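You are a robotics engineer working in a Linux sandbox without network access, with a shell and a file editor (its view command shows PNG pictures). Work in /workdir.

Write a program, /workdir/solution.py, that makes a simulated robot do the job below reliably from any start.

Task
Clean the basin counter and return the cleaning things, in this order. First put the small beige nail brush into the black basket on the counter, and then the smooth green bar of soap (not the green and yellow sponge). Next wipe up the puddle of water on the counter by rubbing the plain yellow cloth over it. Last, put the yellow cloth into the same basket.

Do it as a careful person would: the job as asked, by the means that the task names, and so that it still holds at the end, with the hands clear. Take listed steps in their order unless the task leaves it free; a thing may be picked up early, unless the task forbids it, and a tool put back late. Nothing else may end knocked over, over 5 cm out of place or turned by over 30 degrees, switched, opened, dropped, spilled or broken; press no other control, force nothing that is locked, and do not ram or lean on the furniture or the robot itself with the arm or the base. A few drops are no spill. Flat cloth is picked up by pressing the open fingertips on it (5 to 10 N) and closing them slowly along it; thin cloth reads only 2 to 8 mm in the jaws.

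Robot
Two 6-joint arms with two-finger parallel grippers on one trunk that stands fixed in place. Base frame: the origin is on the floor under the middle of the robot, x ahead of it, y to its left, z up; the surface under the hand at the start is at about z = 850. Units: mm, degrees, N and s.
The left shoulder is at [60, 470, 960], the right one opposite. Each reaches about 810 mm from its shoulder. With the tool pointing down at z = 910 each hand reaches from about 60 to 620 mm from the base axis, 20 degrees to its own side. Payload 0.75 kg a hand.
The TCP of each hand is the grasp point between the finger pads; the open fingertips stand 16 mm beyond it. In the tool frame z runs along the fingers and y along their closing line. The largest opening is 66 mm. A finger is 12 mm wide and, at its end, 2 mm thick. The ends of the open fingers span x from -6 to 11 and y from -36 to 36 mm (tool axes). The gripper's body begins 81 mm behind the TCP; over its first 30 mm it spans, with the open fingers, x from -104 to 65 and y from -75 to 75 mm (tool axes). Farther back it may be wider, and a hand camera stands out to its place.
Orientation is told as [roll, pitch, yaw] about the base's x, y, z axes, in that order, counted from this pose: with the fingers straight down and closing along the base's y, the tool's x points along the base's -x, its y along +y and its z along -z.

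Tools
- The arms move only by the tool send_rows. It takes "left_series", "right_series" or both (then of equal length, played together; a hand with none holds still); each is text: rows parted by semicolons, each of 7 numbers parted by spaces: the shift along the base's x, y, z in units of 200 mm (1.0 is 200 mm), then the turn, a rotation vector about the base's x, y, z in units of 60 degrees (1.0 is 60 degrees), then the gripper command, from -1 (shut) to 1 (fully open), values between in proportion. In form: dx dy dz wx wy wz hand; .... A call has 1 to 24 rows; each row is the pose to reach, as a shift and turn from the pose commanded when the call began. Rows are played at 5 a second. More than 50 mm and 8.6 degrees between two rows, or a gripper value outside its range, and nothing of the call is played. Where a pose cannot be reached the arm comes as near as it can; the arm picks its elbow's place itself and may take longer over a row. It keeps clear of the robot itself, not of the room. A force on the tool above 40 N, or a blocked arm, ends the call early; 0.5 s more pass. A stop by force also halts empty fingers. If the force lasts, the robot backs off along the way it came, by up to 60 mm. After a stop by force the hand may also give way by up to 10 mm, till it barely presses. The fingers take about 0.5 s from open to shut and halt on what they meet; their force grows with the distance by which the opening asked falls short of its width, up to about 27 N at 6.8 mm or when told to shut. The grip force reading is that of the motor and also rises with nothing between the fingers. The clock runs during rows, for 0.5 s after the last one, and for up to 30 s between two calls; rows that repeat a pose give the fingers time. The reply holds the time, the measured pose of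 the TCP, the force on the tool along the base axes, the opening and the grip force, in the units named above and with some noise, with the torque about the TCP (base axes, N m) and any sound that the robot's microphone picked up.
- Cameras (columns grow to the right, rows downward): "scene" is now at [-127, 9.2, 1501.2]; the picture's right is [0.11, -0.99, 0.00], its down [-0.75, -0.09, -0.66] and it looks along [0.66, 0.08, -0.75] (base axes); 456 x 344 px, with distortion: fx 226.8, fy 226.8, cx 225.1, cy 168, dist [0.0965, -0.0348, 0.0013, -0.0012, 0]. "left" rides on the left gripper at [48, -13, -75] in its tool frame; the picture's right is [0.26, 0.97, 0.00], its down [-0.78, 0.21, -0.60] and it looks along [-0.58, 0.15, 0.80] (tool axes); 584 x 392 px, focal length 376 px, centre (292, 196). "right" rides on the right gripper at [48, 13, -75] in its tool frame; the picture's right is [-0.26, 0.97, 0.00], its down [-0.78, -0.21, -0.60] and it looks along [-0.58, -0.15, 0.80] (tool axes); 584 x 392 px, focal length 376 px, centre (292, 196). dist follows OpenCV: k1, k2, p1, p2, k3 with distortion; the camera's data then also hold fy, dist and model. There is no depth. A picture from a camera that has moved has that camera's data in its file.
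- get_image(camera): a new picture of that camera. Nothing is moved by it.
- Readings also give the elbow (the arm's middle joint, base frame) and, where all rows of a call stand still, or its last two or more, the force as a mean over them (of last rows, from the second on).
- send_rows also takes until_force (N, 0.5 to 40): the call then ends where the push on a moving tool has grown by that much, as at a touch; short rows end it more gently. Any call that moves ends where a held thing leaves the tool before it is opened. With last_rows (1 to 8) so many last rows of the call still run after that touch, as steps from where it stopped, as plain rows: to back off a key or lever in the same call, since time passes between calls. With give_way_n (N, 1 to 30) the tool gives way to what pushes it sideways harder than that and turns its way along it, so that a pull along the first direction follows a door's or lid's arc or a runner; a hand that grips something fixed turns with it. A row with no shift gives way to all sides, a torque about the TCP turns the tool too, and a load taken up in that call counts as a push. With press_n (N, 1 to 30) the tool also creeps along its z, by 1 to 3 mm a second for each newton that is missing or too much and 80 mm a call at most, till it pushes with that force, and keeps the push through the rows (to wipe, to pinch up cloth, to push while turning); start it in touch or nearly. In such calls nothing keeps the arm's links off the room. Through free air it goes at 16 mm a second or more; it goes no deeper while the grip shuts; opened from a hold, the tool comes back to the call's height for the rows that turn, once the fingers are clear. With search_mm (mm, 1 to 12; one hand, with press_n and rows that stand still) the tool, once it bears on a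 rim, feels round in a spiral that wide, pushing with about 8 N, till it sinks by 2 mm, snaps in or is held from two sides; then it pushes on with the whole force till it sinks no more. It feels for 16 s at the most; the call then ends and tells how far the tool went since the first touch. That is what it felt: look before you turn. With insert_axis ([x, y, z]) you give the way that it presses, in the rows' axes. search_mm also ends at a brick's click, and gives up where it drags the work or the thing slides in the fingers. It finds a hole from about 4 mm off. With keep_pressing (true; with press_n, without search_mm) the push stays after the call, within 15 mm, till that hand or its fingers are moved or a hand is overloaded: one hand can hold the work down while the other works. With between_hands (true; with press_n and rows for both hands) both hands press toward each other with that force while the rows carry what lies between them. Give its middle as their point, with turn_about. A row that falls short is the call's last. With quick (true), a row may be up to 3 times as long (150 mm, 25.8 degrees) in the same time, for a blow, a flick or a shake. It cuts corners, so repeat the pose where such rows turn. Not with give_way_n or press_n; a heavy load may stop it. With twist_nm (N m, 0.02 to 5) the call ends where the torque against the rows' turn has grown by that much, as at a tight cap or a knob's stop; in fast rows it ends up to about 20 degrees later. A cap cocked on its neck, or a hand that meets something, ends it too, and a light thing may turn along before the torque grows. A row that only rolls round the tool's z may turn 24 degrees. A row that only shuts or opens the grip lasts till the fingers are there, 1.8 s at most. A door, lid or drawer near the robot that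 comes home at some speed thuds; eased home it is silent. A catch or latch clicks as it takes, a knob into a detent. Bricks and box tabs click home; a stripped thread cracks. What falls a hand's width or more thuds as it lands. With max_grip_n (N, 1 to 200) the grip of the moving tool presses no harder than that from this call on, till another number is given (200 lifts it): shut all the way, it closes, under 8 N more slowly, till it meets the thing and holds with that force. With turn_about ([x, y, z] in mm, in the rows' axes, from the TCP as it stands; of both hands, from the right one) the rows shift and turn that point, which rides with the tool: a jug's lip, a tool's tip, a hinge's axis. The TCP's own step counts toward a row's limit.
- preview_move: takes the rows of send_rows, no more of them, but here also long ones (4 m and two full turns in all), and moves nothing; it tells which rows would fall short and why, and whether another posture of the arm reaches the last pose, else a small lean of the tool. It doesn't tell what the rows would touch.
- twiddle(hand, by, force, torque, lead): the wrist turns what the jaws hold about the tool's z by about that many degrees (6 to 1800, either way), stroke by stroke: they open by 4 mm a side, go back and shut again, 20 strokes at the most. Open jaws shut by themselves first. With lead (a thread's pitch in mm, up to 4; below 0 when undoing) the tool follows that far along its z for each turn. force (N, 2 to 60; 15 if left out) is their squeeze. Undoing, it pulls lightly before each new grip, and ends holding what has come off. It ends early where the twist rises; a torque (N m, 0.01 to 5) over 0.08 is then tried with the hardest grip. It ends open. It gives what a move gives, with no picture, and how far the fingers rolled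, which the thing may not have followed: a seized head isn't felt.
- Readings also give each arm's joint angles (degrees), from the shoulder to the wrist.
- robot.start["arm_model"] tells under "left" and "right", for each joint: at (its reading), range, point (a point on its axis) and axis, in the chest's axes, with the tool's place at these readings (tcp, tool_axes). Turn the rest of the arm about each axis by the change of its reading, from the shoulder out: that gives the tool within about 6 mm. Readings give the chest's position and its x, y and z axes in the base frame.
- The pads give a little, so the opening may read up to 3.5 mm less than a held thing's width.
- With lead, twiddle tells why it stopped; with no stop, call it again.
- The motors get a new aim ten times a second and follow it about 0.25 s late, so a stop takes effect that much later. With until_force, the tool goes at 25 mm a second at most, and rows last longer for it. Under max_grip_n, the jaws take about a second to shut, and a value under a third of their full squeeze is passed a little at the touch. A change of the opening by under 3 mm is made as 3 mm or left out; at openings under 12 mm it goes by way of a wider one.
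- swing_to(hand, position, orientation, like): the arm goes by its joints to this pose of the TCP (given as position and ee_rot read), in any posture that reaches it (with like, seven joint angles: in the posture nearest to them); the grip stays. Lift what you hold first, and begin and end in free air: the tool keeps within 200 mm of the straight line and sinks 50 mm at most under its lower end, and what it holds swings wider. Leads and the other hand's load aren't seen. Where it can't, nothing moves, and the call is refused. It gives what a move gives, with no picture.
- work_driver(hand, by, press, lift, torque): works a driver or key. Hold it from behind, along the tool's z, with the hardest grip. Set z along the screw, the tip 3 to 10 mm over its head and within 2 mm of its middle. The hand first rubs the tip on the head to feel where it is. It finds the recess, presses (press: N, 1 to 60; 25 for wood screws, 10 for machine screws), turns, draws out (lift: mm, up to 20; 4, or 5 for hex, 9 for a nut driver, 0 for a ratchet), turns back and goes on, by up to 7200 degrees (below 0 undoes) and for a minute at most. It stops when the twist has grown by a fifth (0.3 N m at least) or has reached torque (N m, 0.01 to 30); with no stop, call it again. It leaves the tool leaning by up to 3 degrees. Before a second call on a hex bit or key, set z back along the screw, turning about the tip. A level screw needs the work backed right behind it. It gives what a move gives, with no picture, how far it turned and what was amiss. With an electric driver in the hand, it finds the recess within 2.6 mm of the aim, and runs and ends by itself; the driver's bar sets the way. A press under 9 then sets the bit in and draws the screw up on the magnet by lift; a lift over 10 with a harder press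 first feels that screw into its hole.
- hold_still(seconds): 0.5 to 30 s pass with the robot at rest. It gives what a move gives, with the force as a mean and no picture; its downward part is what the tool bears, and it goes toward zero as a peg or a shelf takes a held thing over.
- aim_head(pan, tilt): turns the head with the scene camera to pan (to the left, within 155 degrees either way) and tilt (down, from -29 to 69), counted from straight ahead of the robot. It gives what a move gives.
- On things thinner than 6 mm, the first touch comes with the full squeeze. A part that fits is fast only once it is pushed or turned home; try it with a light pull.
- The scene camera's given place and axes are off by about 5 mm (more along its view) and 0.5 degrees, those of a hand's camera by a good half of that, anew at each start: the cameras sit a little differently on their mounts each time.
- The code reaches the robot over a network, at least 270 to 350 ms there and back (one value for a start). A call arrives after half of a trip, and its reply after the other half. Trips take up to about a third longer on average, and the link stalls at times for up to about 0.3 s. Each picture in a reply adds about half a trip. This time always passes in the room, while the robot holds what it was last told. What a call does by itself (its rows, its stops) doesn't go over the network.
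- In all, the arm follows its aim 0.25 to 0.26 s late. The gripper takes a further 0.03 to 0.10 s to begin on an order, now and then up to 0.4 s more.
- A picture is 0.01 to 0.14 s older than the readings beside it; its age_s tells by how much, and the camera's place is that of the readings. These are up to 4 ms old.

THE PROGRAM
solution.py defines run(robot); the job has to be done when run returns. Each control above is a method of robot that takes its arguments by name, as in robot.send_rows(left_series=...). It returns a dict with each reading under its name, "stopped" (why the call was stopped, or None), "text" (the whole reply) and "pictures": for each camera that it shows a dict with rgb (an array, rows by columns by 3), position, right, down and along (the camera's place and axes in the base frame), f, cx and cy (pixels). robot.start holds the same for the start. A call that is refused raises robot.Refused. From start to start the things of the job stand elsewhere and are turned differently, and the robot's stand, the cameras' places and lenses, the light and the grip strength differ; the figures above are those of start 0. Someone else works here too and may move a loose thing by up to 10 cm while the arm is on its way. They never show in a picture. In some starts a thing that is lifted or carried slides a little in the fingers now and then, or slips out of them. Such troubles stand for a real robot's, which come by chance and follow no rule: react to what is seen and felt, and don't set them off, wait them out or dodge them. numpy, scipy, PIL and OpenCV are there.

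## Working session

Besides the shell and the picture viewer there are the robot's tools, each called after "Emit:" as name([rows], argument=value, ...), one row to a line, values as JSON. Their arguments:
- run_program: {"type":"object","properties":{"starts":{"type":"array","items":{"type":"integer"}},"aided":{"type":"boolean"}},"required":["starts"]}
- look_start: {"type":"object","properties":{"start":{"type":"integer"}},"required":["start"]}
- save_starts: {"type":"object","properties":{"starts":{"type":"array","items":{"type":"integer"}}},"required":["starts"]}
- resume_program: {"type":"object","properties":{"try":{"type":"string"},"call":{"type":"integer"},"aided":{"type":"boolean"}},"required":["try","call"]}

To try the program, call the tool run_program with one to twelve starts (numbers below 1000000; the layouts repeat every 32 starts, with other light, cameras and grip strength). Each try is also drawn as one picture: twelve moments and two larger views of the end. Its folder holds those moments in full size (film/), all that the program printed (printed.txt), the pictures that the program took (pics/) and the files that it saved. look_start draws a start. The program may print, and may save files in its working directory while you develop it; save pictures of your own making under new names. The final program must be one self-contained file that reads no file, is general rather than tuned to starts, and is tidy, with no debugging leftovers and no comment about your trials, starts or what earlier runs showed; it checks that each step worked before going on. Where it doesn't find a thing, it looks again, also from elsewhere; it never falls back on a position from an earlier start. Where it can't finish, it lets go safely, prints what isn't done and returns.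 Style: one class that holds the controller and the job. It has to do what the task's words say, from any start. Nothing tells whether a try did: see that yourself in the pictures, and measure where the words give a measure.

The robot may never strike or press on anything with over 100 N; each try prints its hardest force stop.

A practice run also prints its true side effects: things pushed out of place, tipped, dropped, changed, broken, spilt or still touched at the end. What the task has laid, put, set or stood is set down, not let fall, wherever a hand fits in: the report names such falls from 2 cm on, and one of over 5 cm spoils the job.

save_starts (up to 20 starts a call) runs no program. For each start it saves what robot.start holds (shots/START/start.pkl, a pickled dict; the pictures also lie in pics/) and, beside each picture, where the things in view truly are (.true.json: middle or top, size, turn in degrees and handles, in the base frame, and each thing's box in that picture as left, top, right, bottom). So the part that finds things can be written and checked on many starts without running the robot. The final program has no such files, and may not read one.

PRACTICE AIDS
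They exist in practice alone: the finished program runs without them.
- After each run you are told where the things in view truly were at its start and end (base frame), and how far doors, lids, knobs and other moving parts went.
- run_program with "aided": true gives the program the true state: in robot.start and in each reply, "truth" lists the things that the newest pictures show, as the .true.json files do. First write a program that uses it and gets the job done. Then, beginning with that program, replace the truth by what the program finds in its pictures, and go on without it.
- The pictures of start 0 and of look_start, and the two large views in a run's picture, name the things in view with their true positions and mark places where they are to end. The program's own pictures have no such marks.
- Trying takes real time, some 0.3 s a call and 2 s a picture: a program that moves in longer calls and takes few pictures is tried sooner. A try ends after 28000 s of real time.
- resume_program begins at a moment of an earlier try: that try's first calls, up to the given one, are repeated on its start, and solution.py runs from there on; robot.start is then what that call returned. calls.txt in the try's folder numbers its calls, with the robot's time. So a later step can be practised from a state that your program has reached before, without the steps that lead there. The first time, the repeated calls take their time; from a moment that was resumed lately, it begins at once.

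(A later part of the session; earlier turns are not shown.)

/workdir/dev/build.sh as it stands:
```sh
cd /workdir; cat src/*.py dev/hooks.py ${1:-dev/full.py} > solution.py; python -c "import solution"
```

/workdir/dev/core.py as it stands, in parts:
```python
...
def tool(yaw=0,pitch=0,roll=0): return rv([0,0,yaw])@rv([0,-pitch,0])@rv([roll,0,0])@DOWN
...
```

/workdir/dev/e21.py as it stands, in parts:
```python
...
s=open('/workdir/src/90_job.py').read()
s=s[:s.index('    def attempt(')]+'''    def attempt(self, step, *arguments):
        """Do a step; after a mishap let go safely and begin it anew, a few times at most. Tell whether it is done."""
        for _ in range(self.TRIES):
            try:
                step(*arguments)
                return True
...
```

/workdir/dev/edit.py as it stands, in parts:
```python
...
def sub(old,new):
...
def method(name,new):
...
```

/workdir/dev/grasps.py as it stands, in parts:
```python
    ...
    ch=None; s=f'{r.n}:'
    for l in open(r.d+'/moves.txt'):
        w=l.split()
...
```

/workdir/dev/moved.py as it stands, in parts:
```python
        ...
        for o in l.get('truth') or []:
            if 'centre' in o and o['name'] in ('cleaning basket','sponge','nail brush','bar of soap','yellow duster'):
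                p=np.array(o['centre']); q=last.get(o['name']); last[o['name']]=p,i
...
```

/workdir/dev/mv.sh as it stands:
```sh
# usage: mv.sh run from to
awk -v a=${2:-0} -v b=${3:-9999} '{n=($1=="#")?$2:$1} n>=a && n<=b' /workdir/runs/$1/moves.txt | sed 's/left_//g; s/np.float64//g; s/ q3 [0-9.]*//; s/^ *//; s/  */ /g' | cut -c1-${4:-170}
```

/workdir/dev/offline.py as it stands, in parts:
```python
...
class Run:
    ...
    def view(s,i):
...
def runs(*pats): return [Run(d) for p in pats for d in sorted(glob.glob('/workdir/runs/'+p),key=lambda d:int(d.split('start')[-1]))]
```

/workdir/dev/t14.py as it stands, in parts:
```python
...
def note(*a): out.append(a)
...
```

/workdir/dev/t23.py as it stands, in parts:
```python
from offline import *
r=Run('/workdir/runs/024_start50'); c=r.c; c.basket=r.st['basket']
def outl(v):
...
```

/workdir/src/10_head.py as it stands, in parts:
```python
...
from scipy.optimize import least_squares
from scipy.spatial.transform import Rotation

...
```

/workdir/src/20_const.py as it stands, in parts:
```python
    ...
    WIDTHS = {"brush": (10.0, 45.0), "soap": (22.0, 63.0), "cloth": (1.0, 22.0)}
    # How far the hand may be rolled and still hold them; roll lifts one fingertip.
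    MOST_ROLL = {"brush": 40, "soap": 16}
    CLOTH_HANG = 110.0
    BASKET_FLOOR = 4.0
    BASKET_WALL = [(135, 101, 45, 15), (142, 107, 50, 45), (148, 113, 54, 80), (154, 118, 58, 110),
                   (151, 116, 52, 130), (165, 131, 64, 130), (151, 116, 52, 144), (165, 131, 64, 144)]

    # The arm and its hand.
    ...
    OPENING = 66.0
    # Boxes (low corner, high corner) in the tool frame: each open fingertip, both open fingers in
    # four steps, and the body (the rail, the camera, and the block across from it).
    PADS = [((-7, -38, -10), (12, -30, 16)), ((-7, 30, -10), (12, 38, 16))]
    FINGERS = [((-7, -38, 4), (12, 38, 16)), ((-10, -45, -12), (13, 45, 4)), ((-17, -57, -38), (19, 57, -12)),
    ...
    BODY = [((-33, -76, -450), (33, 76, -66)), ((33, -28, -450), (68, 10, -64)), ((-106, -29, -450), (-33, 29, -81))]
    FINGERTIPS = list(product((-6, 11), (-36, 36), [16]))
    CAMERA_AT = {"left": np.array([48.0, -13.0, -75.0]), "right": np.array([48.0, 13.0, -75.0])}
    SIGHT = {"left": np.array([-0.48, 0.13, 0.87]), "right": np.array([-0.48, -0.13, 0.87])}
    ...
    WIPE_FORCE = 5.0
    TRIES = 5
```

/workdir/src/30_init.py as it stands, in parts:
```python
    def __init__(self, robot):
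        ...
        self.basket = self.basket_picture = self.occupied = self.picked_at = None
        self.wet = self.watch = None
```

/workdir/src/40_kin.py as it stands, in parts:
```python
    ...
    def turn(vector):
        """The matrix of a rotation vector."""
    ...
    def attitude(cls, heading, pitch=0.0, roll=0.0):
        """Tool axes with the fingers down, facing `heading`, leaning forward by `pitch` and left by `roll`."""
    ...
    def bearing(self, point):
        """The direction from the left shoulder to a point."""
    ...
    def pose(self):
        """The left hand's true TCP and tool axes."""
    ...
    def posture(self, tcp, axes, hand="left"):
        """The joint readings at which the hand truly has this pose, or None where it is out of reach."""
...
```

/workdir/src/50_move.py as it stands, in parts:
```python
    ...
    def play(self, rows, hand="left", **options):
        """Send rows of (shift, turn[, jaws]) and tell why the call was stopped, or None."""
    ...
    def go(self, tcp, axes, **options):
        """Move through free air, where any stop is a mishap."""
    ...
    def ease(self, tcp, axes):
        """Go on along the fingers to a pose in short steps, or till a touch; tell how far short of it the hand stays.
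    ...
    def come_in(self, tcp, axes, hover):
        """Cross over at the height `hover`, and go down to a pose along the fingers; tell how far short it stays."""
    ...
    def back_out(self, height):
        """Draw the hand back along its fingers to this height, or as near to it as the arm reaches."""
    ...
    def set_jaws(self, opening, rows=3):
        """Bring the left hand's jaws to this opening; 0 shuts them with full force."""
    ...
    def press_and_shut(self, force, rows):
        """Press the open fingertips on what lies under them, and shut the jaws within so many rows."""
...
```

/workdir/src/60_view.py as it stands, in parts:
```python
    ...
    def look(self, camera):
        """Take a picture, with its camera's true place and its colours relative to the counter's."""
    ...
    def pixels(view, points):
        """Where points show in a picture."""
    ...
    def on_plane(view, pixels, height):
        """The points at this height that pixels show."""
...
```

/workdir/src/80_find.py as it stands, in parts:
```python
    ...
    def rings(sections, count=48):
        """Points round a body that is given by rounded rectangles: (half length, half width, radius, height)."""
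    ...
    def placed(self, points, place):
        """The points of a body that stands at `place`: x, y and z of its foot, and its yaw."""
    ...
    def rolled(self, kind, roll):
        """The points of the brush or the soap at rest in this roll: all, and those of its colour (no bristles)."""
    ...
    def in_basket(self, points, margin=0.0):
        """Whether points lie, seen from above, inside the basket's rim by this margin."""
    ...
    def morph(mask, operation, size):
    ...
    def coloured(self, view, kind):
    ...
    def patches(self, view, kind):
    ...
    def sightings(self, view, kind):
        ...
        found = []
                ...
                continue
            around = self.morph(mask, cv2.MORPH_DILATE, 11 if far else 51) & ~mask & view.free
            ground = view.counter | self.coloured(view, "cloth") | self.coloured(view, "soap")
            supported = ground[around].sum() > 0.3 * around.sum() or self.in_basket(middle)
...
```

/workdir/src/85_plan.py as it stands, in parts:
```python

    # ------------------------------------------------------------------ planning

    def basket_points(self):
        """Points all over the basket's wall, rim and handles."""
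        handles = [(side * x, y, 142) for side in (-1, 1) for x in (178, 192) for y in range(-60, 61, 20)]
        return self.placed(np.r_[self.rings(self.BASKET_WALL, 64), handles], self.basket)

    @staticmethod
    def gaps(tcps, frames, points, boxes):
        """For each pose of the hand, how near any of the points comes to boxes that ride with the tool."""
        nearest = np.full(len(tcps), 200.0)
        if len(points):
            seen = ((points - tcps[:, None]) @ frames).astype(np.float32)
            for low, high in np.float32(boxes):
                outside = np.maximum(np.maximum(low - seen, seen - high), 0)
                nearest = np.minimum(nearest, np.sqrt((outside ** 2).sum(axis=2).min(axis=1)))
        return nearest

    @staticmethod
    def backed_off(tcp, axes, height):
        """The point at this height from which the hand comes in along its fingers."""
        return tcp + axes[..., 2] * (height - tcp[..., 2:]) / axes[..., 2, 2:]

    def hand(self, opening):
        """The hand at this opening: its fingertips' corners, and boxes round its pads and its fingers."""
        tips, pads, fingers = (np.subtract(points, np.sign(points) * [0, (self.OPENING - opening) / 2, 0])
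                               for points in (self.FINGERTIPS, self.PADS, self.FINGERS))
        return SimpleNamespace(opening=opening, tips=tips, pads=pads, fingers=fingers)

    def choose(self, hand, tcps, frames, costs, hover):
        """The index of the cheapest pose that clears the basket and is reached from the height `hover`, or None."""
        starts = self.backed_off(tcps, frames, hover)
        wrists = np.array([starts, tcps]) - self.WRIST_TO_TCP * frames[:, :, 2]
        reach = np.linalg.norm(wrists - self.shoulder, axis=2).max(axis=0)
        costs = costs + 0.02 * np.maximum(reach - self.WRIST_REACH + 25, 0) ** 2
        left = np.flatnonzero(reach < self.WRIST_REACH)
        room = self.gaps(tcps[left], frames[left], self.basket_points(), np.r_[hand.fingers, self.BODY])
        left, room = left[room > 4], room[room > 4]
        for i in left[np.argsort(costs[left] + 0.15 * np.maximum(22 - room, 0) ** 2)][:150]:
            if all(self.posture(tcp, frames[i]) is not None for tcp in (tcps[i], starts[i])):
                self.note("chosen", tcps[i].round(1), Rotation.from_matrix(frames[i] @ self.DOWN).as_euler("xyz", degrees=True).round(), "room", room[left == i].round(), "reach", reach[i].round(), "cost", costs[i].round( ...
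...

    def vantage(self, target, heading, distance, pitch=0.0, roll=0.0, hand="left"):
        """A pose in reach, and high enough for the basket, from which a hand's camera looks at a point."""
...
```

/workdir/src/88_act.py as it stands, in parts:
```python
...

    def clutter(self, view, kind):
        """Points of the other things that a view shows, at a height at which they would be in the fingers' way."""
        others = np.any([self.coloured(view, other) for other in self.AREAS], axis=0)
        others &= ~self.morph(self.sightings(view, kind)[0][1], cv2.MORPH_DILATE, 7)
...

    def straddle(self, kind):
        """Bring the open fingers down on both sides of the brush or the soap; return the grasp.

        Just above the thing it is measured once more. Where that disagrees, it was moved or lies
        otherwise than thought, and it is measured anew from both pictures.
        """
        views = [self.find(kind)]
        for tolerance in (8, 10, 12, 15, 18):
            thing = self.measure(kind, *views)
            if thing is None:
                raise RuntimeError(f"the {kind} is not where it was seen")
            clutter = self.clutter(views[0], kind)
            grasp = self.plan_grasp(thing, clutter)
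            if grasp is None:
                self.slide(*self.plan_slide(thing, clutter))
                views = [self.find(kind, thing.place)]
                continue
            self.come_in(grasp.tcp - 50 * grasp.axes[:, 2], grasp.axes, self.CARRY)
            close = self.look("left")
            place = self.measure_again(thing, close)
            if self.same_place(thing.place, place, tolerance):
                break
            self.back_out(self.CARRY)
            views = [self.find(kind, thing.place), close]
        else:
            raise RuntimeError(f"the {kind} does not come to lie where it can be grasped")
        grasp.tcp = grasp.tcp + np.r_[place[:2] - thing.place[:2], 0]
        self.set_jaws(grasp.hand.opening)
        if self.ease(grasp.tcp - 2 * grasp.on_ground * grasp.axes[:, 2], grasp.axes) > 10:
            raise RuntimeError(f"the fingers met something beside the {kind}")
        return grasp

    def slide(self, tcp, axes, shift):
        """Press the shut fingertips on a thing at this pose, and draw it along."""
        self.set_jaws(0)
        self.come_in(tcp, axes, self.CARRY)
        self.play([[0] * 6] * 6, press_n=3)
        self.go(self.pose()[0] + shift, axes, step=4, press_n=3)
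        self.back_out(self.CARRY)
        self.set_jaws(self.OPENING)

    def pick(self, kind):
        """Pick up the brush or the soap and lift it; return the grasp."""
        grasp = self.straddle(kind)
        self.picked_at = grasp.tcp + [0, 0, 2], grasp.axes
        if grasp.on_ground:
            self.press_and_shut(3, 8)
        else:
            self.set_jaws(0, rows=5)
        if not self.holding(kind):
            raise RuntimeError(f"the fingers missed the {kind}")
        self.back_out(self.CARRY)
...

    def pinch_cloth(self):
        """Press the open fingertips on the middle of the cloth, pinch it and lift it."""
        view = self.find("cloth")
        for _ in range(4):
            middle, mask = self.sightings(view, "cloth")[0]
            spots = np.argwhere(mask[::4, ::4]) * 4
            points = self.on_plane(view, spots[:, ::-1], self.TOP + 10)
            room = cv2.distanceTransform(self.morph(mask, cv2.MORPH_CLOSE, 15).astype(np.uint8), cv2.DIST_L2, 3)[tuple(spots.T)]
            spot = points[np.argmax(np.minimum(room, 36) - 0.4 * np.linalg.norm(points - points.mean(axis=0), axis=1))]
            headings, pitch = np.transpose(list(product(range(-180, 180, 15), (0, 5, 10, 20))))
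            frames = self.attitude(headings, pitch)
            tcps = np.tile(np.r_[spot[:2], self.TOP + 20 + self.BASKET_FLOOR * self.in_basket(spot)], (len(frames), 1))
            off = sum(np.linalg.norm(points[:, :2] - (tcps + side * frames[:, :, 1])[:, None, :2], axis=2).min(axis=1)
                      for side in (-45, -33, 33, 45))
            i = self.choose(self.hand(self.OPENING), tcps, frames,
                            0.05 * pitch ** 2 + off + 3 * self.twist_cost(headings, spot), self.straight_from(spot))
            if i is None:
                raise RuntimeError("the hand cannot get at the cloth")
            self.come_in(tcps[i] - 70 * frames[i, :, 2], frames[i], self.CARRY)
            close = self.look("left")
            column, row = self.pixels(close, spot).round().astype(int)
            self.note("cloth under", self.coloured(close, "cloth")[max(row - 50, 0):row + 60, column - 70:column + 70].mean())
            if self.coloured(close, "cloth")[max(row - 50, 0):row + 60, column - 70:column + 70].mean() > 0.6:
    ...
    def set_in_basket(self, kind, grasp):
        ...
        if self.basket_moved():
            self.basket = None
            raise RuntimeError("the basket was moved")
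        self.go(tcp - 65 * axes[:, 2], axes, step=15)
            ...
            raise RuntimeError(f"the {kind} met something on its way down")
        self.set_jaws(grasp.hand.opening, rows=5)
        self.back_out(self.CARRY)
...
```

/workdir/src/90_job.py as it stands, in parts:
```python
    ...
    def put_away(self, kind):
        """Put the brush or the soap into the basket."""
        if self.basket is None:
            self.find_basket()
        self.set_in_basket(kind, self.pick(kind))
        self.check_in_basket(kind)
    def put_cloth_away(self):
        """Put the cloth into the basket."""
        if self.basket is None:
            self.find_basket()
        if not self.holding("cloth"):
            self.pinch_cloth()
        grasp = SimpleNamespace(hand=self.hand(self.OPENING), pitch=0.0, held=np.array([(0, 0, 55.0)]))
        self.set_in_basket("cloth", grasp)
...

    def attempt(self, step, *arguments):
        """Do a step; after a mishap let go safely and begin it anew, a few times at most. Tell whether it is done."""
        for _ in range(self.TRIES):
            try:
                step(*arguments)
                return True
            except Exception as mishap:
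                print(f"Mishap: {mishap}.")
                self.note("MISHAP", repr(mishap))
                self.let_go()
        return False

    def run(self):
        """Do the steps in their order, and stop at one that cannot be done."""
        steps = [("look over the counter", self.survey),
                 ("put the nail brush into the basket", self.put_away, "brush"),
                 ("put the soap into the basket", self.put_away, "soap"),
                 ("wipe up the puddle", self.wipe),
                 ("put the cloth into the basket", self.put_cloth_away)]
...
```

View /workdir/dev/m1.png

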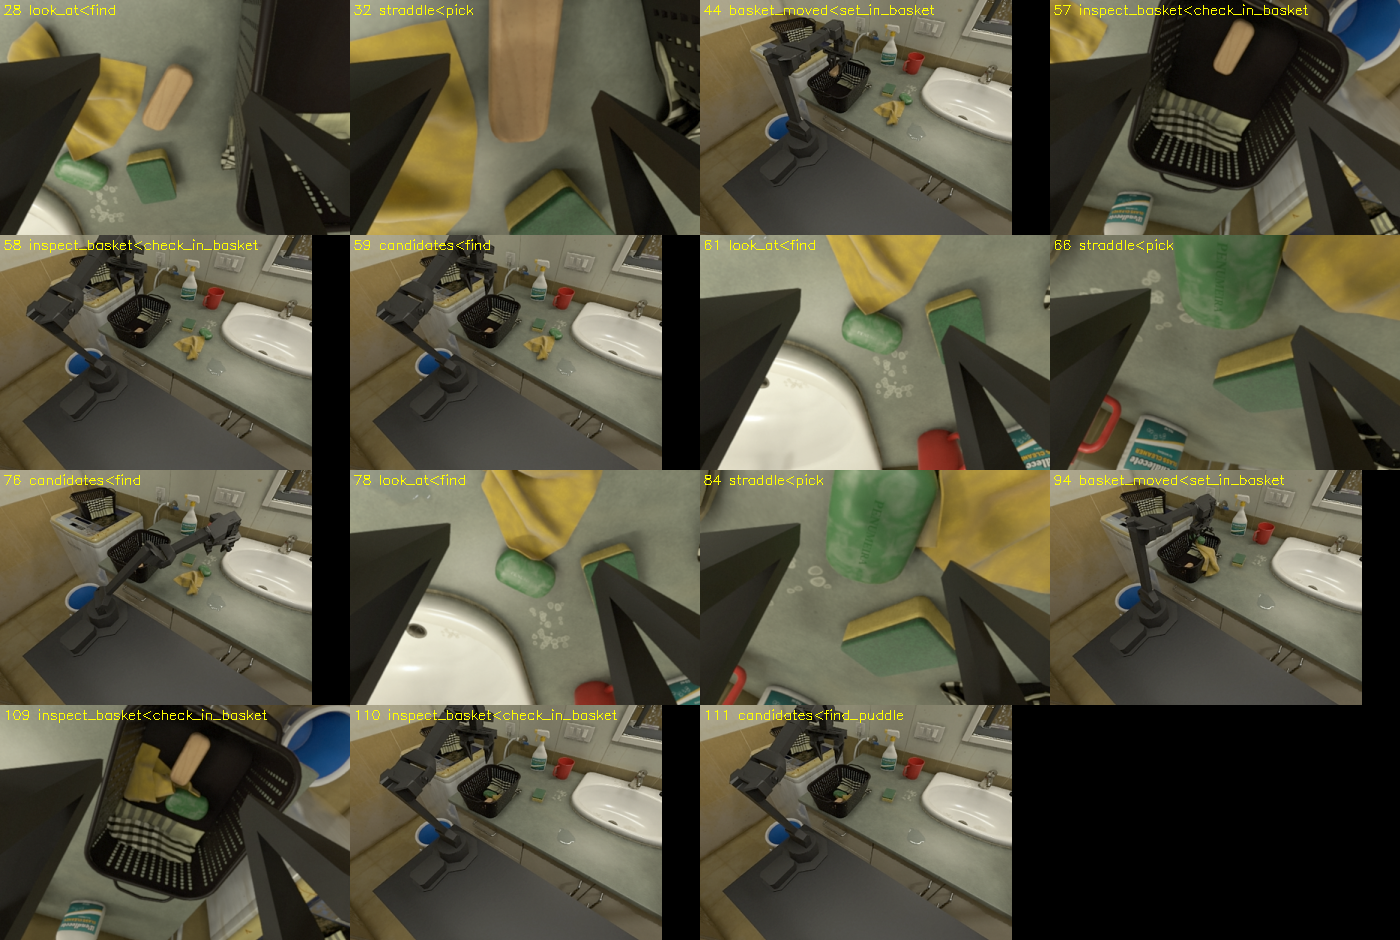

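```bash
cd /workdir; cp -r src old/src_024; cd dev; cat > e25.py <<'EOF'
from edit import *
import re
# constants
sub('''    # How far the hand may be rolled and still hold them; roll lifts one fingertip.
    MOST_ROLL = {"brush": 40, "soap": 16}
''','''    # How far the hand may be rolled (which lifts one fingertip), or be off their middle, and still hold them.
    MOST_ROLL = {"brush": 40, "soap": 16}
    MOST_SHIFT = {"brush": 28, "soap": 14}
''')
sub('''    BASKET_WALL = [(135, 101, 45, 15), (142, 107, 50, 45), (148, 113, 54, 80), (154, 118, 58, 110),
                   (151, 116, 52, 130), (165, 131, 64, 130), (151, 116, 52, 144), (165, 131, 64, 144)]
''','''    BASKET_WALL = [(132 + 0.2 * z, 98.5 + 0.18 * z, 43 + 0.14 * z, z) for z in range(12, 121, 12)]
    BASKET_RIM = [(151, 116, 52, 130), (165, 131, 64, 130), (151, 116, 52, 144), (165, 131, 64, 144)]
''')
sub('''    # Boxes (low corner, high corner) in the tool frame: each open fingertip, both open fingers in
''','''    # Boxes (low corner, high corner) in the tool frame: an open fingertip, both open fingers in
''')
sub('''    PADS = [((-7, -38, -10), (12, -30, 16)), ((-7, 30, -10), (12, 38, 16))]''','''    PAD = [((-7, 30, -10), (12, 38, 16))]''')
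sub('''    FINGERTIPS = list(product((-6, 11), (-36, 36), [16]))
''','')
sub('''        self.wet = self.watch = None
''','''        self.wet = self.watch = None
        self.blocked = []
''')
sub('''            around = self.morph(mask, cv2.MORPH_DILATE, 11 if far else 51) & ~mask & view.free
''','''            around = self.morph(mask, cv2.MORPH_DILATE, 11 if far else 51) & ~mask & view.free & (view.light > -0.95)
''')
method('measure_again','''
    def measure_again(self, thing, view, share):
        """Where a thing measured before explains this share of its outline in a new picture, or None."""
        for _, edge in self.outlines(view, thing.kind):
            place, explained = self.fit_outlines([(view, edge)], self.rolled(thing.kind, thing.roll)[1], thing.place, 1.0)
            self.note("measure again", place.round(1), round(explained, 2), len(edge))
            if explained > share:
                return place
        return None
''')
open('/workdir/src/85_plan.py','w').write('''
    # ------------------------------------------------------------------ planning

    def basket_points(self):
        """Points all over the basket's wall, rim and handles."""
        handles = [(side * x, y, 142) for side in (-1, 1) for x in (178, 192) for y in range(-60, 61, 10)]
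        return self.placed(np.r_[self.rings(self.BASKET_WALL + self.BASKET_RIM, 96), handles], self.basket)

    def gaps(self, tcps, frames, points, boxes, openings=None):
        """For each pose of the hand, how near any of the points comes to boxes that ride with the tool.

        With `openings`, the boxes ride with the fingers, and are drawn in as far as the jaws are shut.
        """
        nearest = np.full(len(tcps), 200.0)
        if len(points):
            seen = np.moveaxis((points - tcps[:, None]) @ frames, -1, 0).astype(np.float32, order="C")
            if openings is not None:
                seen[1] = np.abs(seen[1]) + (self.OPENING - openings[:, None]) / 2
            for low, high in np.float32(boxes)[..., None, None]:
                outside = seen - np.clip(seen, low, high)
                nearest = np.minimum(nearest, np.sqrt((outside ** 2).sum(axis=0).min(axis=1)))
        return nearest

    @staticmethod
    def fingertip_height(frames, openings):
        """How high above the TCP the lower of the two fingertips ends."""
        x, y, z = frames[:, 2].T
        return np.minimum(-6 * x, 11 * x) - (openings / 2 + 3) * np.abs(y) + 16 * z

    @staticmethod
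    def backed_off(tcp, axes, height):
        """The point at this height from which the hand comes in along its fingers."""
        return tcp + axes[..., 2] * (height - tcp[..., 2:]) / axes[..., 2, 2:]

    def choose(self, tcps, frames, openings, costs, hover, clutter=np.zeros((0, 3))):
        """The index of the best pose that clears the basket and is reached from the height `hover`, or None.

        Besides its own cost, a pose is disliked for a stretched arm, for being like one that was
        blocked before, for little room at the basket, and for coming down on other things.
        """
        openings = np.broadcast_to(openings, len(tcps))
        starts = self.backed_off(tcps, frames, hover)
        wrists = np.array([starts, tcps]) - self.WRIST_TO_TCP * frames[:, :, 2]
        reach = np.linalg.norm(wrists - self.shoulder, axis=2).max(axis=0)
        costs = costs + 0.02 * np.maximum(reach - self.WRIST_REACH + 25, 0) ** 2
        for tcp, axes in self.blocked:
            costs += 25 * ((np.linalg.norm(tcps - tcp, axis=1) < 40) & ((frames * axes).sum(axis=(1, 2)) > 2.85))
        order = np.argsort(costs)
        order = order[reach[order] < self.WRIST_REACH]
        wall, clutter = self.basket_points(), clutter[np.linalg.norm(clutter - tcps.mean(axis=0), axis=1) < 150]
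        best, least = None, 1e6
        for first in range(0, len(order), 200):
            batch = order[first:first + 200]
            if costs[batch[0]] >= least:
                break
            poses = tcps[batch], frames[batch]
            room = np.minimum(self.gaps(*poses, wall, self.FINGERS, openings[batch]), self.gaps(*poses, wall, self.BODY))
            totals = (costs[batch] + np.where(room > 4, 0.15 * np.maximum(22 - room, 0) ** 2, np.inf)
                      + 3 * np.maximum(6 - self.gaps(*poses, clutter, self.PAD, openings[batch]), 0)
                      + 5 * np.maximum(8 - self.gaps(*poses, clutter[::3] + [0, 0, 18], self.BODY), 0))
            for total, i in sorted(zip(totals, batch))[:15]:
                if total < least and all(self.posture(tcp, frames[i]) is not None for tcp in (tcps[i], starts[i])):
                    best, least = i, total
                    self._room = room[batch == i]  # DEV
        self.note("chosen", best is not None and (tcps[best].round(1).tolist(), Rotation.from_matrix(frames[best] @ self.DOWN).as_euler("xyz", degrees=True).round().tolist(), "room", self._room.round().tolist(), "open", round(openings[best]), "reach", round(reach[best]), "cost", round(least)))
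        return best

    def straight_from(self, place):
        """The height from which the hand has to come down straight: near the basket, from above its rim."""
        return self.CARRY if self.in_basket(place, -90) else place[2] + 85

    def twist_cost(self, headings, point):
        """A mild dislike of headings that wind the wrist far round."""
        return 8 * (np.abs((headings - self.bearing(point) + 180) % 360 - 180) / 100) ** 4

    def plan_grasp(self, thing, clutter):
        """A grasp across the brush or the soap, as upright and central as room and reach allow, or None."""
        place, (body, solid) = thing.place, self.rolled(thing.kind, thing.roll)
        body = body - [0, 0, solid[:, 2].mean()]
        most_roll, most_shift = self.MOST_ROLL[thing.kind], self.MOST_SHIFT[thing.kind]
        half_turn, skew, pitch, roll, shift = np.transpose(list(product(
            (0, 180), range(-14, 15, 7), range(-40, 41, 5), range(-most_roll, most_roll + 1, 4),
            range(-most_shift, most_shift + 1, 7))))
        closing = self.attitude(half_turn + skew, pitch, roll)[:, :, 1]
        across = closing[:, 1:] @ body[:, 1:].T
        openings = np.minimum(np.ptp(across, axis=1) + 18 * np.abs(closing[:, 0]) + 16, self.OPENING)
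        middles = np.outer(shift, [1, 0, 0]) + closing * (across.min(axis=1) + across.max(axis=1))[:, None] / 2
        middles = self.placed(middles + [0, 0, solid[:, 2].mean()], place)
        headings = place[3] + half_turn + skew
        frames = self.attitude(headings, pitch, roll)
        depth = np.minimum((middles[:, 2] + self.fingertip_height(frames, openings) - place[2]) / -frames[:, 2, 2], 5.0)
        tcps = middles + depth[:, None] * frames[:, :, 2]
        costs = (1.8 / most_roll * roll ** 2 + 0.01 * pitch ** 2 + 0.07 * skew ** 2 + 0.03 * shift ** 2
                 + self.twist_cost(headings, place))
        i = self.choose(tcps, frames, openings, costs, self.straight_from(place), clutter)
        if i is None:
            return None
        held = (body - [shift[i], 0, 0]) @ self.attitude(half_turn[i], pitch[i]) - [0, 0, depth[i]]
        return SimpleNamespace(tcp=tcps[i], axes=frames[i], opening=openings[i], pitch=pitch[i], held=held,
                               on_ground=depth[i] < 5)

    def plan_slide(self, thing, clutter):
        """A pose of the shut fingertips on top of a thing, and a shift away from the basket or toward the arm."""
        place, body = thing.place, self.placed(self.rolled(thing.kind, thing.roll)[1], thing.place)
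        if self.in_basket(place, -90):
            wall = self.placed(self.rings(self.BASKET_WALL[:1], 200), self.basket)
            away = (place[:3] - wall[np.linalg.norm(wall - place[:3], axis=1).argmin()]) * [1, 1, 0]
        else:
            away = (self.shoulder - place[:3]) * [1, 1, 0]
        away /= np.linalg.norm(away)
        top = body[body[:, 2] > body[:, 2].max() - 1]
        headings, pitch, roll, along = np.transpose(list(product(
            range(-180, 180, 15), range(-45, 46, 5), range(-42, 43, 6), (-20, 0, 20))))
        frames = self.attitude(headings, pitch, roll)
        tcps = top.mean(axis=0) + np.outer(along, self.turn([0, 0, place[3]])[:, 0]) - 16 * frames[:, :, 2]
        costs = 0.01 * (pitch ** 2 + roll ** 2) + 0.02 * along ** 2 + self.twist_cost(headings, place)
        i = self.choose(tcps, frames, 0.0, costs, self.straight_from(place), clutter)
        if i is None:
            raise RuntimeError(f"the hand cannot get at the {thing.kind}")
        return tcps[i], frames[i], 35 * away

    def plan_pinch(self, view):
        """A pose of the open fingertips on the cloth, near its middle."""
        mask = self.sightings(view, "cloth")[0][1]
        spots = np.argwhere(mask[::4, ::4]) * 4
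        points = self.on_plane(view, spots[:, ::-1], self.TOP + 10)
        inside = cv2.distanceTransform(self.morph(mask, cv2.MORPH_CLOSE, 15).astype(np.uint8), cv2.DIST_L2, 3)
        merits = np.minimum(inside[tuple(spots.T)], 36) - 0.4 * np.linalg.norm(points - points.mean(axis=0), axis=1)
        best = [np.argmax(merits), *np.argsort(-merits)[np.linspace(10, len(merits) / 2, 7).astype(int)]]
        spot, headings, pitch, roll = np.transpose(list(product(best, range(-180, 180, 15), (-20, -10, 0, 10, 20), (-8, 0, 8))))
        frames = self.attitude(headings, pitch, roll)
        tcps = points[spot] + np.outer(10 + self.BASKET_FLOOR * self.in_basket(points[spot]), [0, 0, 1])
        nearest = KDTree(points[:, :2])
        off = sum(nearest.query((tcps + side * frames[:, :, 1])[:, :2])[0] for side in (-45, -33, 33, 45))
        costs = 0.05 * pitch ** 2 + 0.2 * roll ** 2 + off - merits[spot] + 3 * self.twist_cost(headings, points.mean(axis=0))
        i = self.choose(tcps, frames, self.OPENING, costs, self.straight_from(tcps[0]), self.clutter(view, "cloth"))
        if i is None:
            raise RuntimeError("the hand cannot get at the cloth")
        return tcps[i], frames[i]

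    def plan_placing(self, kind, grasp):
        """A pose that sets what the hand holds on the basket's floor, as level as may be and away from what lies there."""
        x, y, quarter, pitch, roll = np.transpose(list(product(
            range(-90, 91, 10), range(-48, 49, 12), (0, 90, 180, 270), range(-30, 31, 10), (-10, 0, 10))))
        headings = self.basket[3] + quarter
        frames = self.attitude(headings, pitch, roll)
        lowest = np.minimum((frames[:, 2] @ grasp.held.T).min(axis=1), self.fingertip_height(frames, grasp.opening))
        tcps = self.placed(np.c_[x, y, self.BASKET_FLOOR - lowest], self.basket)
        costs = 0.03 * roll ** 2 + 0.02 * (pitch - grasp.pitch) ** 2 + self.twist_cost(headings, self.basket)
        if kind == "cloth":
            costs += 0.01 * (x ** 2 + y ** 2)
        else:
            jaws = (-10, -grasp.opening / 2 - 10, -12), (13, grasp.opening / 2 + 10, 16)
            load = [(grasp.held.min(axis=0), grasp.held.max(axis=0)), jaws]
            free = self.gaps(tcps, frames, self.occupied, load)
            wall = self.gaps(tcps, frames, self.placed(self.rings(self.BASKET_WALL[:1]), self.basket), load)
            costs += (-0.15 * np.minimum(free, 100) + 0.1 * np.maximum(15 - free, 0) ** 2 + 4 * (quarter % 180 == 0)
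                      + 0.2 * np.maximum(15 - wall, 0) ** 2)
        i = self.choose(tcps, frames, grasp.opening, costs, self.hover_height(kind))
        if i is None:
            raise RuntimeError("the hand cannot get into the basket")
        return tcps[i], frames[i]

    def hover_height(self, kind):
        """The height of the TCP at which this thing clears the basket's rim."""
        return self.CARRY + self.CLOTH_HANG * (kind == "cloth")

'''+(lambda s:s[s.index('    def vantage('):])(open('/workdir/old/src_024/85_plan.py').read()))
sub('from scipy.spatial.transform','from scipy.spatial import KDTree\nfrom scipy.spatial.transform')
method('clutter','''
    def clutter(self, view, kind, kinds=AREAS):
        """Points of the other things that a view shows, at a height at which they would be in the fingers' way."""
        others = np.any([self.coloured(view, other) for other in kinds if other != kind or kind == "soap"], axis=0)
        others &= ~self.morph(self.sightings(view, kind)[0][1], cv2.MORPH_DILATE, 7)
        return self.on_plane(view, np.argwhere(others[::6, ::6])[:, ::-1] * 6, self.TOP + 18)

    def catches_cloth(self, view, grasp):
        """Whether a fingertip of this grasp would come down on the cloth."""
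        for _, mask in self.sightings(view, "cloth")[:1]:
            cloth = self.on_plane(view, np.argwhere(mask[::3, ::3])[:, ::-1] * 3, self.TOP + 12)
            gap = self.gaps(grasp.tcp[None], grasp.axes[None], cloth, self.PAD, np.array([grasp.opening]))[0]
            self.note("cloth gap", round(gap, 1))
            return gap < 3
        return False
''')
sub('''    def clutter(self, view, kind, kinds=AREAS):''','''    def clutter(self, view, kind):''')
sub('''for other in kinds if other != kind or kind == "soap"]''','''for other in self.AREAS]''')
method('straddle','''
    def straddle(self, kind):
        """Bring the open fingers down on both sides of the brush or the soap; return the grasp.

        First the thing is slid to where it can be grasped, and the cloth is moved out of the fingers'
        way. Just above the thing it is measured once more. Where that disagrees, it was moved or
        lies otherwise than thought, and it is measured anew from both pictures.
        """
        views, doubts = [self.find(kind)], 0
        for round_number in range(8):
            thing = self.measure(kind, *views)
            if thing is None:
                raise RuntimeError(f"the {kind} is not where it was seen")
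            clutter, close = self.clutter(views[0], kind), []
            grasp = self.plan_grasp(thing, clutter)
            if grasp is None:
                self.slide(*self.plan_slide(thing, clutter))
            elif round_number < 4 and self.catches_cloth(views[0], grasp):
                self.move_cloth_from(thing.place)
            else:
                self.come_in(grasp.tcp - 50 * grasp.axes[:, 2], grasp.axes, self.CARRY)
                close = [self.look("left")]
                place = self.measure_again(thing, *close, max(0.75 - 0.25 * doubts, 0.3))
                if self.same_place(thing.place, place, 8 + 2 * doubts):
                    break
                doubts += 1
                self.back_out(self.CARRY)
            views = [self.find(kind, thing.place), *close]
        else:
            raise RuntimeError(f"the {kind} does not come to lie where it can be grasped")
        grasp.tcp = grasp.tcp + np.r_[place[:2] - thing.place[:2], 0]
        self.set_jaws(grasp.opening)
        if self.ease(grasp.tcp - 2 * grasp.on_ground * grasp.axes[:, 2], grasp.axes) > 10:
            self.blocked.append((grasp.tcp, grasp.axes))
            raise RuntimeError(f"the fingers met something beside the {kind}")
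        return grasp
''')
method('slide','''
    def slide(self, tcp, axes, shift):
        """Press the shut fingertips on a thing at this pose, and draw it along."""
        self.set_jaws(0)
        self.come_in(tcp, axes, self.CARRY)
        self.play([[0] * 6] * 8, press_n=4)
        self.go(self.pose()[0] + shift, axes, step=4, press_n=4)
        self.back_out(self.CARRY)
        self.set_jaws(self.OPENING)
        self.find_basket()

    def move_cloth_from(self, place):
        """Pick up the cloth and lay it down a little farther from this place."""
        self.pinch_cloth()
        tcp, axes = self.picked_at
        away = (tcp - place[:3]) * [1, 1, 0]
        self.picked_at = tcp + 45 * away / np.linalg.norm(away), axes
        self.let_go()
''')
method('pinch_cloth','''
    def pinch_cloth(self):
        """Press the open fingertips on the middle of the cloth, pinch it and lift it."""
        for _ in range(4):
            tcp, axes = self.plan_pinch(self.find("cloth"))
            self.come_in(tcp - 70 * axes[:, 2], axes, self.CARRY)
            close = self.look("left")
            column, row = self.pixels(close, tcp - [0, 0, 10]).round().astype(int)
            self.note("cloth under", self.coloured(close, "cloth")[max(row - 50, 0):row + 60, column - 70:column + 70].mean())
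            if self.coloured(close, "cloth")[max(row - 50, 0):row + 60, column - 70:column + 70].mean() > 0.6:
                break
            self.back_out(self.CARRY)
        else:
            raise RuntimeError("the cloth does not keep its place")
        self.ease(tcp, axes)
        self.picked_at = tcp + [0, 0, 15], axes
        self.press_and_shut(6, 14)
        self.back_out(self.CARRY)
        if not self.cloth_in_hand():
            self.blocked.append((tcp, axes))
            raise RuntimeError("the fingers missed the cloth")
''')
sub('self.set_jaws(grasp.hand.opening, rows=5)','self.set_jaws(grasp.opening, rows=5)')
sub('''            self.basket = None
            raise RuntimeError("the basket was moved")''','''            raise RuntimeError("the basket was moved")''')
sub('SimpleNamespace(hand=self.hand(self.OPENING), pitch=0.0,','SimpleNamespace(opening=self.OPENING, pitch=0.0,')
sub('''        """Put the brush or the soap into the basket."""
        if self.basket is None:
            self.find_basket()
''','''        """Put the brush or the soap into the basket."""
''')
sub('''        """Put the cloth into the basket."""
        if self.basket is None:
            self.find_basket()
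''','''        """Put the cloth into the basket."""
''')
method('attempt','''
    def attempt(self, step, *arguments):
        """Do a step, and tell whether it is done.

        After a mishap the hand lets go safely, the basket is measured again, and the step begins anew.
        """
        for tries in range(self.TRIES):
            try:
                if tries and self.basket is not None:
                    self.find_basket()
                step(*arguments)
                return True
            except Exception as mishap:
                print(f"Mishap: {mishap}.")
                self.note("MISHAP", repr(mishap))
                self.let_go()
        return False
''')
sub('''        steps = [("look over the counter", self.survey),
''','''        steps = [("look over the counter", self.survey),
                 ("find the basket", self.find_basket),
''')
sub('TRIES = 5\n','TRIES = 7\n\n')
EOF
python e25.py && cd .. && sh dev/build.sh && cd dev && cat > t25.py <<'EOF'
from offline import *
import time,re
for r in runs('024_*','018_*','019_*'):
    c=r.c; c.basket=r.st['basket']; out=[]
    notes=[]; c.note=lambda *a: notes.append(a)
    txt=open(r.d+'/moves.txt').read(); seen=set()
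    for m in re.finditer(r'# (\d+) measure (brush|soap)',txt):
        i,kind=int(m[1]),m[2]
        if kind in seen: continue
        seen.add(kind); v=r.view(i); t0=time.time()
        th=c.measure(kind,v); g=c.plan_grasp(th,c.clutter(v,kind)); ch=notes[-1][1]
        cc=c.catches_cloth(v,g); gap=notes[-1][1] if notes[-1][0]=='cloth gap' else None
        out.append(f"{kind[0]} {ch[1]} r{ch[3][0]:.0f} o{ch[5]} c{ch[9]} gap {gap}{'!' if cc else ''} {time.time()-t0:.1f}s")
    print(r.n,' | '.join(out).replace('.0,',',').replace('.0]',']'))
EOF
python t25.py
```

```text
46 b [0, 0, -86] r82 o53 c3 gap 59.6 0.2s | s [-4, -15, 51] r200 o66 c7 gap 20.6 0.1s
47 b [0, 0, -19] r23 o53 c0 gap 108.3 0.2s | s [4, -10, -83] r99 o66 c6 gap None 0.1s
48 b [0, -30, 78] r22 o53 c12 gap 118.6 0.2s | s [0, -25, 11] r200 o66 c6 gap None 0.1s
49 b [0, 0, 38] r64 o53 c2 gap 52.4 0.2s | s [4, -10, -100] r181 o66 c5 gap None 0.1s
50 b [12, 0, -35] r24 o55 c6 gap 62.4 0.2s
51 b [0, 0, -49] r37 o53 c0 gap 44.2 0.2s | s [-4, 0, 53] r170 o66 c4 gap 6.7 0.1s
52 b [20, -5, 2] r16 o58 c24 gap 71.7 0.3s | s [0, -10, -37] r197 o66 c1 gap None 0.1s
53 b [8, 15, -10] r18 o55 c9 gap 29.2 0.2s | s [-4, -15, 40] r200 o66 c5 gap 55.8 0.1s
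54 b [0, 0, 14] r60 o53 c0 gap 29.1 0.2s | s [0, 0, -96] r200 o66 c3 gap 4.5 0.1s
55 b [0, -10, -8] r100 o53 c3 gap 5.2 0.2s | s [-0, -15, -76] r200 o66 c7 gap 0.8! 0.1s
56 b [12, 15, -37] r19 o58 c26 gap 1.9! 0.3s | s [-8, -20, 48] r147 o66 c24 gap 7.5 0.3s
57 b [0, 0, -80] r44 o53 c2 gap 46.5 0.2s | s [4, -20, -80] r150 o66 c7 gap None 0.1s
13 b [20, 5, -24] r17 o58 c24 gap None 0.3s | s [-0, -40, 14] r195 o66 c19 gap 65.4 0.1s
18 b [8, 0, -35] r18 o55 c6 gap 62.8 0.2s | s [0, -15, -61] r155 o66 c2 gap 34.8 0.1s
19 b [0, 0, -49] r36 o53 c0 gap 44.5 0.2s | s [-4, 0, 53] r168 o66 c4 gap 5.6 0.1s
20 b [24, 0, 2] r20 o59 c26 gap None 0.3s | s [0, -5, -37] r200 o66 c1 gap None 0.1s
21 b [8, 15, -10] r20 o55 c8 gap 29.9 0.2s | s [-4, -15, 39] r200 o66 c5 gap 56.1 0.1s
22 b [0, 0, 14] r60 o53 c0 gap None 0.2s | s [0, 5, -97] r200 o66 c4 gap 5.2 0.1s
23 b [0, 0, -8] r100 o53 c3 gap 5.1 0.2s | s [0, -10, -69] r200 o66 c7 gap 5.3 0.1s
24 b [12, 15, -37] r18 o58 c24 gap 4.6 0.3s | s [-8, -20, 49] r149 o66 c26 gap 6.2 0.3s
25 b [0, 0, -80] r48 o53 c2 gap 46.8 0.2s | s [4, -20, -80] r153 o66 c7 gap None 0.1s
26 b [0, 0, -35] r25 o53 c0 gap 45.3 0.2s | s [-8, -25, 53] r200 o66 c24 gap None 0.1s
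14 b [0, 0, -86] r81 o53 c3 gap 59.5 0.2s | s [-4, -15, 50] r200 o66 c7 gap 20.5 0.1s
15 b [-0, -5, -19] r22 o53 c0 gap None 0.2s | s [4, -15, -83] r67 o66 c7 gap None 0.1s
26 b [0, 0, -35] r25 o53 c0 gap 45.2 0.2s | s [-8, -25, 53] r200 o66 c25 gap None 0.1s
27 b [4, -5, 13] r22 o54 c1 gap 21.6 0.2s | s [0, -20, -65] r189 o66 c4 gap None 0.1s
28 b [0, 0, -98] r45 o53 c4 gap 33.2 0.2s | s [0, -5, -9] r151 o66 c0 gap 40.8 0.1s
29 b [16, 0, -10] r20 o56 c12 gap 18.5 0.2s
30 b [0, 0, -45] r82 o53 c0 gap 66.5 0.2s | s [0, -25, -13] r118 o66 c6 gap None 0.1s
31 b [0, 0, -104] r126 o53 c5 gap 81.0 0.2s | s [0, 0, 56] r165 o66 c3 gap 28.0 0.1s
```

```bash
cd /workdir/dev; cat > t26.py <<'EOF'
from offline import *
import re
sp=[];cl=[]
for r in runs('024_*','018_*','019_*'):
    c=r.c; c.basket=r.st['basket']
    txt=open(r.d+'/moves.txt').read()
    for m in re.finditer(r'# (\d+) measure (brush|soap)',txt):
        i=int(m[1]); v=r.view(i); C=np.array(r.T['yellow duster']['centre'][:2]) if 'yellow duster' in r.T else None
        if C is None: continue
        for mid,mask,share in c.patches(v,'cloth'):
            d=np.linalg.norm(mid[:2]-C)
            (cl if d<125 else sp).append((round(float(share),2),r.n,i,int(d)))
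print('not cloth',sorted(sp)[-10:]); print('cloth',sorted(cl)[:12])
r=Run('/workdir/runs/024_start56'); c=r.c; c.basket=r.st['basket']; c.verbose=1
v=r.view(78); th=c.measure('soap',v); g=c.plan_grasp(th,c.clutter(v,'soap')); c.catches_cloth(v,g)
for i in (128,140): c.plan_pinch(r.view(i))
for r in runs('024_start4*'):
    c=r.c; c.basket=r.st['basket']; txt=open(r.d+'/moves.txt').read(); c.verbose=1
    m=list(re.finditer(r'# (\d+) chosen (.*870\. \].*)',txt))[-1]; print(m[2][:50]); c.plan_pinch(r.view(int(m[1])))
r=Run('/workdir/runs/024_start50'); c=r.c; c.basket=r.st['basket']; c.verbose=1
for a in ((45,),(45,50),(59,),(59,50)):
    vs=[r.view(i) for i in a]; th=c.measure('brush',*vs); g=c.plan_grasp(th,c.clutter(vs[0],'brush'))
EOF
python t26.py | sed 's/np.float64//g'
```

```text
not cloth [(0.33, 26, 94, 610), (0.37, 30, 60, 760), (0.38, 26, 113, 771), (0.45, 26, 113, 637), (0.53, 26, 149, 792), (0.54, 26, 130, 788), (0.55, 26, 130, 657), (0.55, 30, 60, 671), (0.55, 48, 87, 660), (0.79, 26, 149, 682)]
cloth [(0.21, 13, 61, 79), (0.23, 50, 140, 71), (0.23, 53, 60, 97), (0.24, 50, 122, 70), (0.24, 50, 149, 70), (0.25, 18, 60, 84), (0.25, 21, 58, 95), (0.25, 50, 97, 69), (0.25, 50, 131, 70), (0.3, 14, 64, 77), (0.3, 48, 28, 67), (0.32, 19, 59, 76)]
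   # measure soap ([586.7, 189.2, 850.0, 48.4], 0) 0.79 254 0
   # chosen ([585.0, 189.0, 872.4], [-8.0, -10.0, 48.0], 'room', [138.0], 'open', 66, 'reach', 576, 'cost', 29)
   # cloth gap 0.0
   # chosen ([439.2, 478.0, 874.0], [0.0, 20.0, 90.0], 'room', [16.0], 'open', 66, 'reach', 491, 'cost', 26)
   # chosen ([468.3, 490.1, 874.0], [-8.0, 10.0, 60.0], 'room', [14.0], 'open', 66, 'reach', 498, 'cost', 32)
[426.2 278.7 870. ] [0. 0. 0.] room [200.] reach 4
   # chosen ([426.2, 278.7, 870.0], [0.0, 0.0, 0.0], 'room', [200.0], 'open', 66, 'reach', 457, 'cost', -32)
[378.1 339.3 870. ] [ 0.  0. 15.] room [86.] reach
   # chosen ([378.1, 339.3, 870.0], [0.0, 0.0, 15.0], 'room', [86.0], 'open', 66, 'reach', 395, 'cost', -30)
[434.8 352.3 870. ] [  0.   0. -45.] room [200.] r
   # chosen ([434.8, 352.3, 870.0], [0.0, 0.0, -45.0], 'room', [200.0], 'open', 66, 'reach', 439, 'cost', -30)
[370.8 237.6 870. ] [  0.   0. -45.] room [163.] r
   # chosen ([370.8, 237.6, 870.0], [0.0, 0.0, -45.0], 'room', [163.0], 'open', 66, 'reach', 434, 'cost', -30)
   # measure brush ([416.2, 468.4, 850.0, 71.9], 90) 0.75 245 0
   # chosen ([407.6, 442.0, 868.2], [-4.0, 35.0, -101.0], 'room', [16.0], 'open', 54, 'reach', 497, 'cost', 54)
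   # measure brush ([431.4, 463.1, 850.0, 72.3], 270) 0.83 245 1
   # chosen ([424.9, 442.1, 870.0], [-8.0, 35.0, -101.0], 'room', [16.0], 'open', 56, 'reach', 531, 'cost', 47)
   # measure brush ([417.5, 470.2, 850.0, 68.3], 0) 0.59 240 0
   # chosen ([407.7, 447.3, 874.0], [-4.0, 40.0, -105.0], 'room', [15.0], 'open', 56, 'reach', 491, 'cost', 74)
   # measure brush ([414.7, 468.3, 850.0, 72.6], 90) 0.54 240 1
   # chosen ([406.4, 441.9, 868.2], [-4.0, 35.0, -100.0], 'room', [16.0], 'open', 54, 'reach', 498, 'cost', 53)
```

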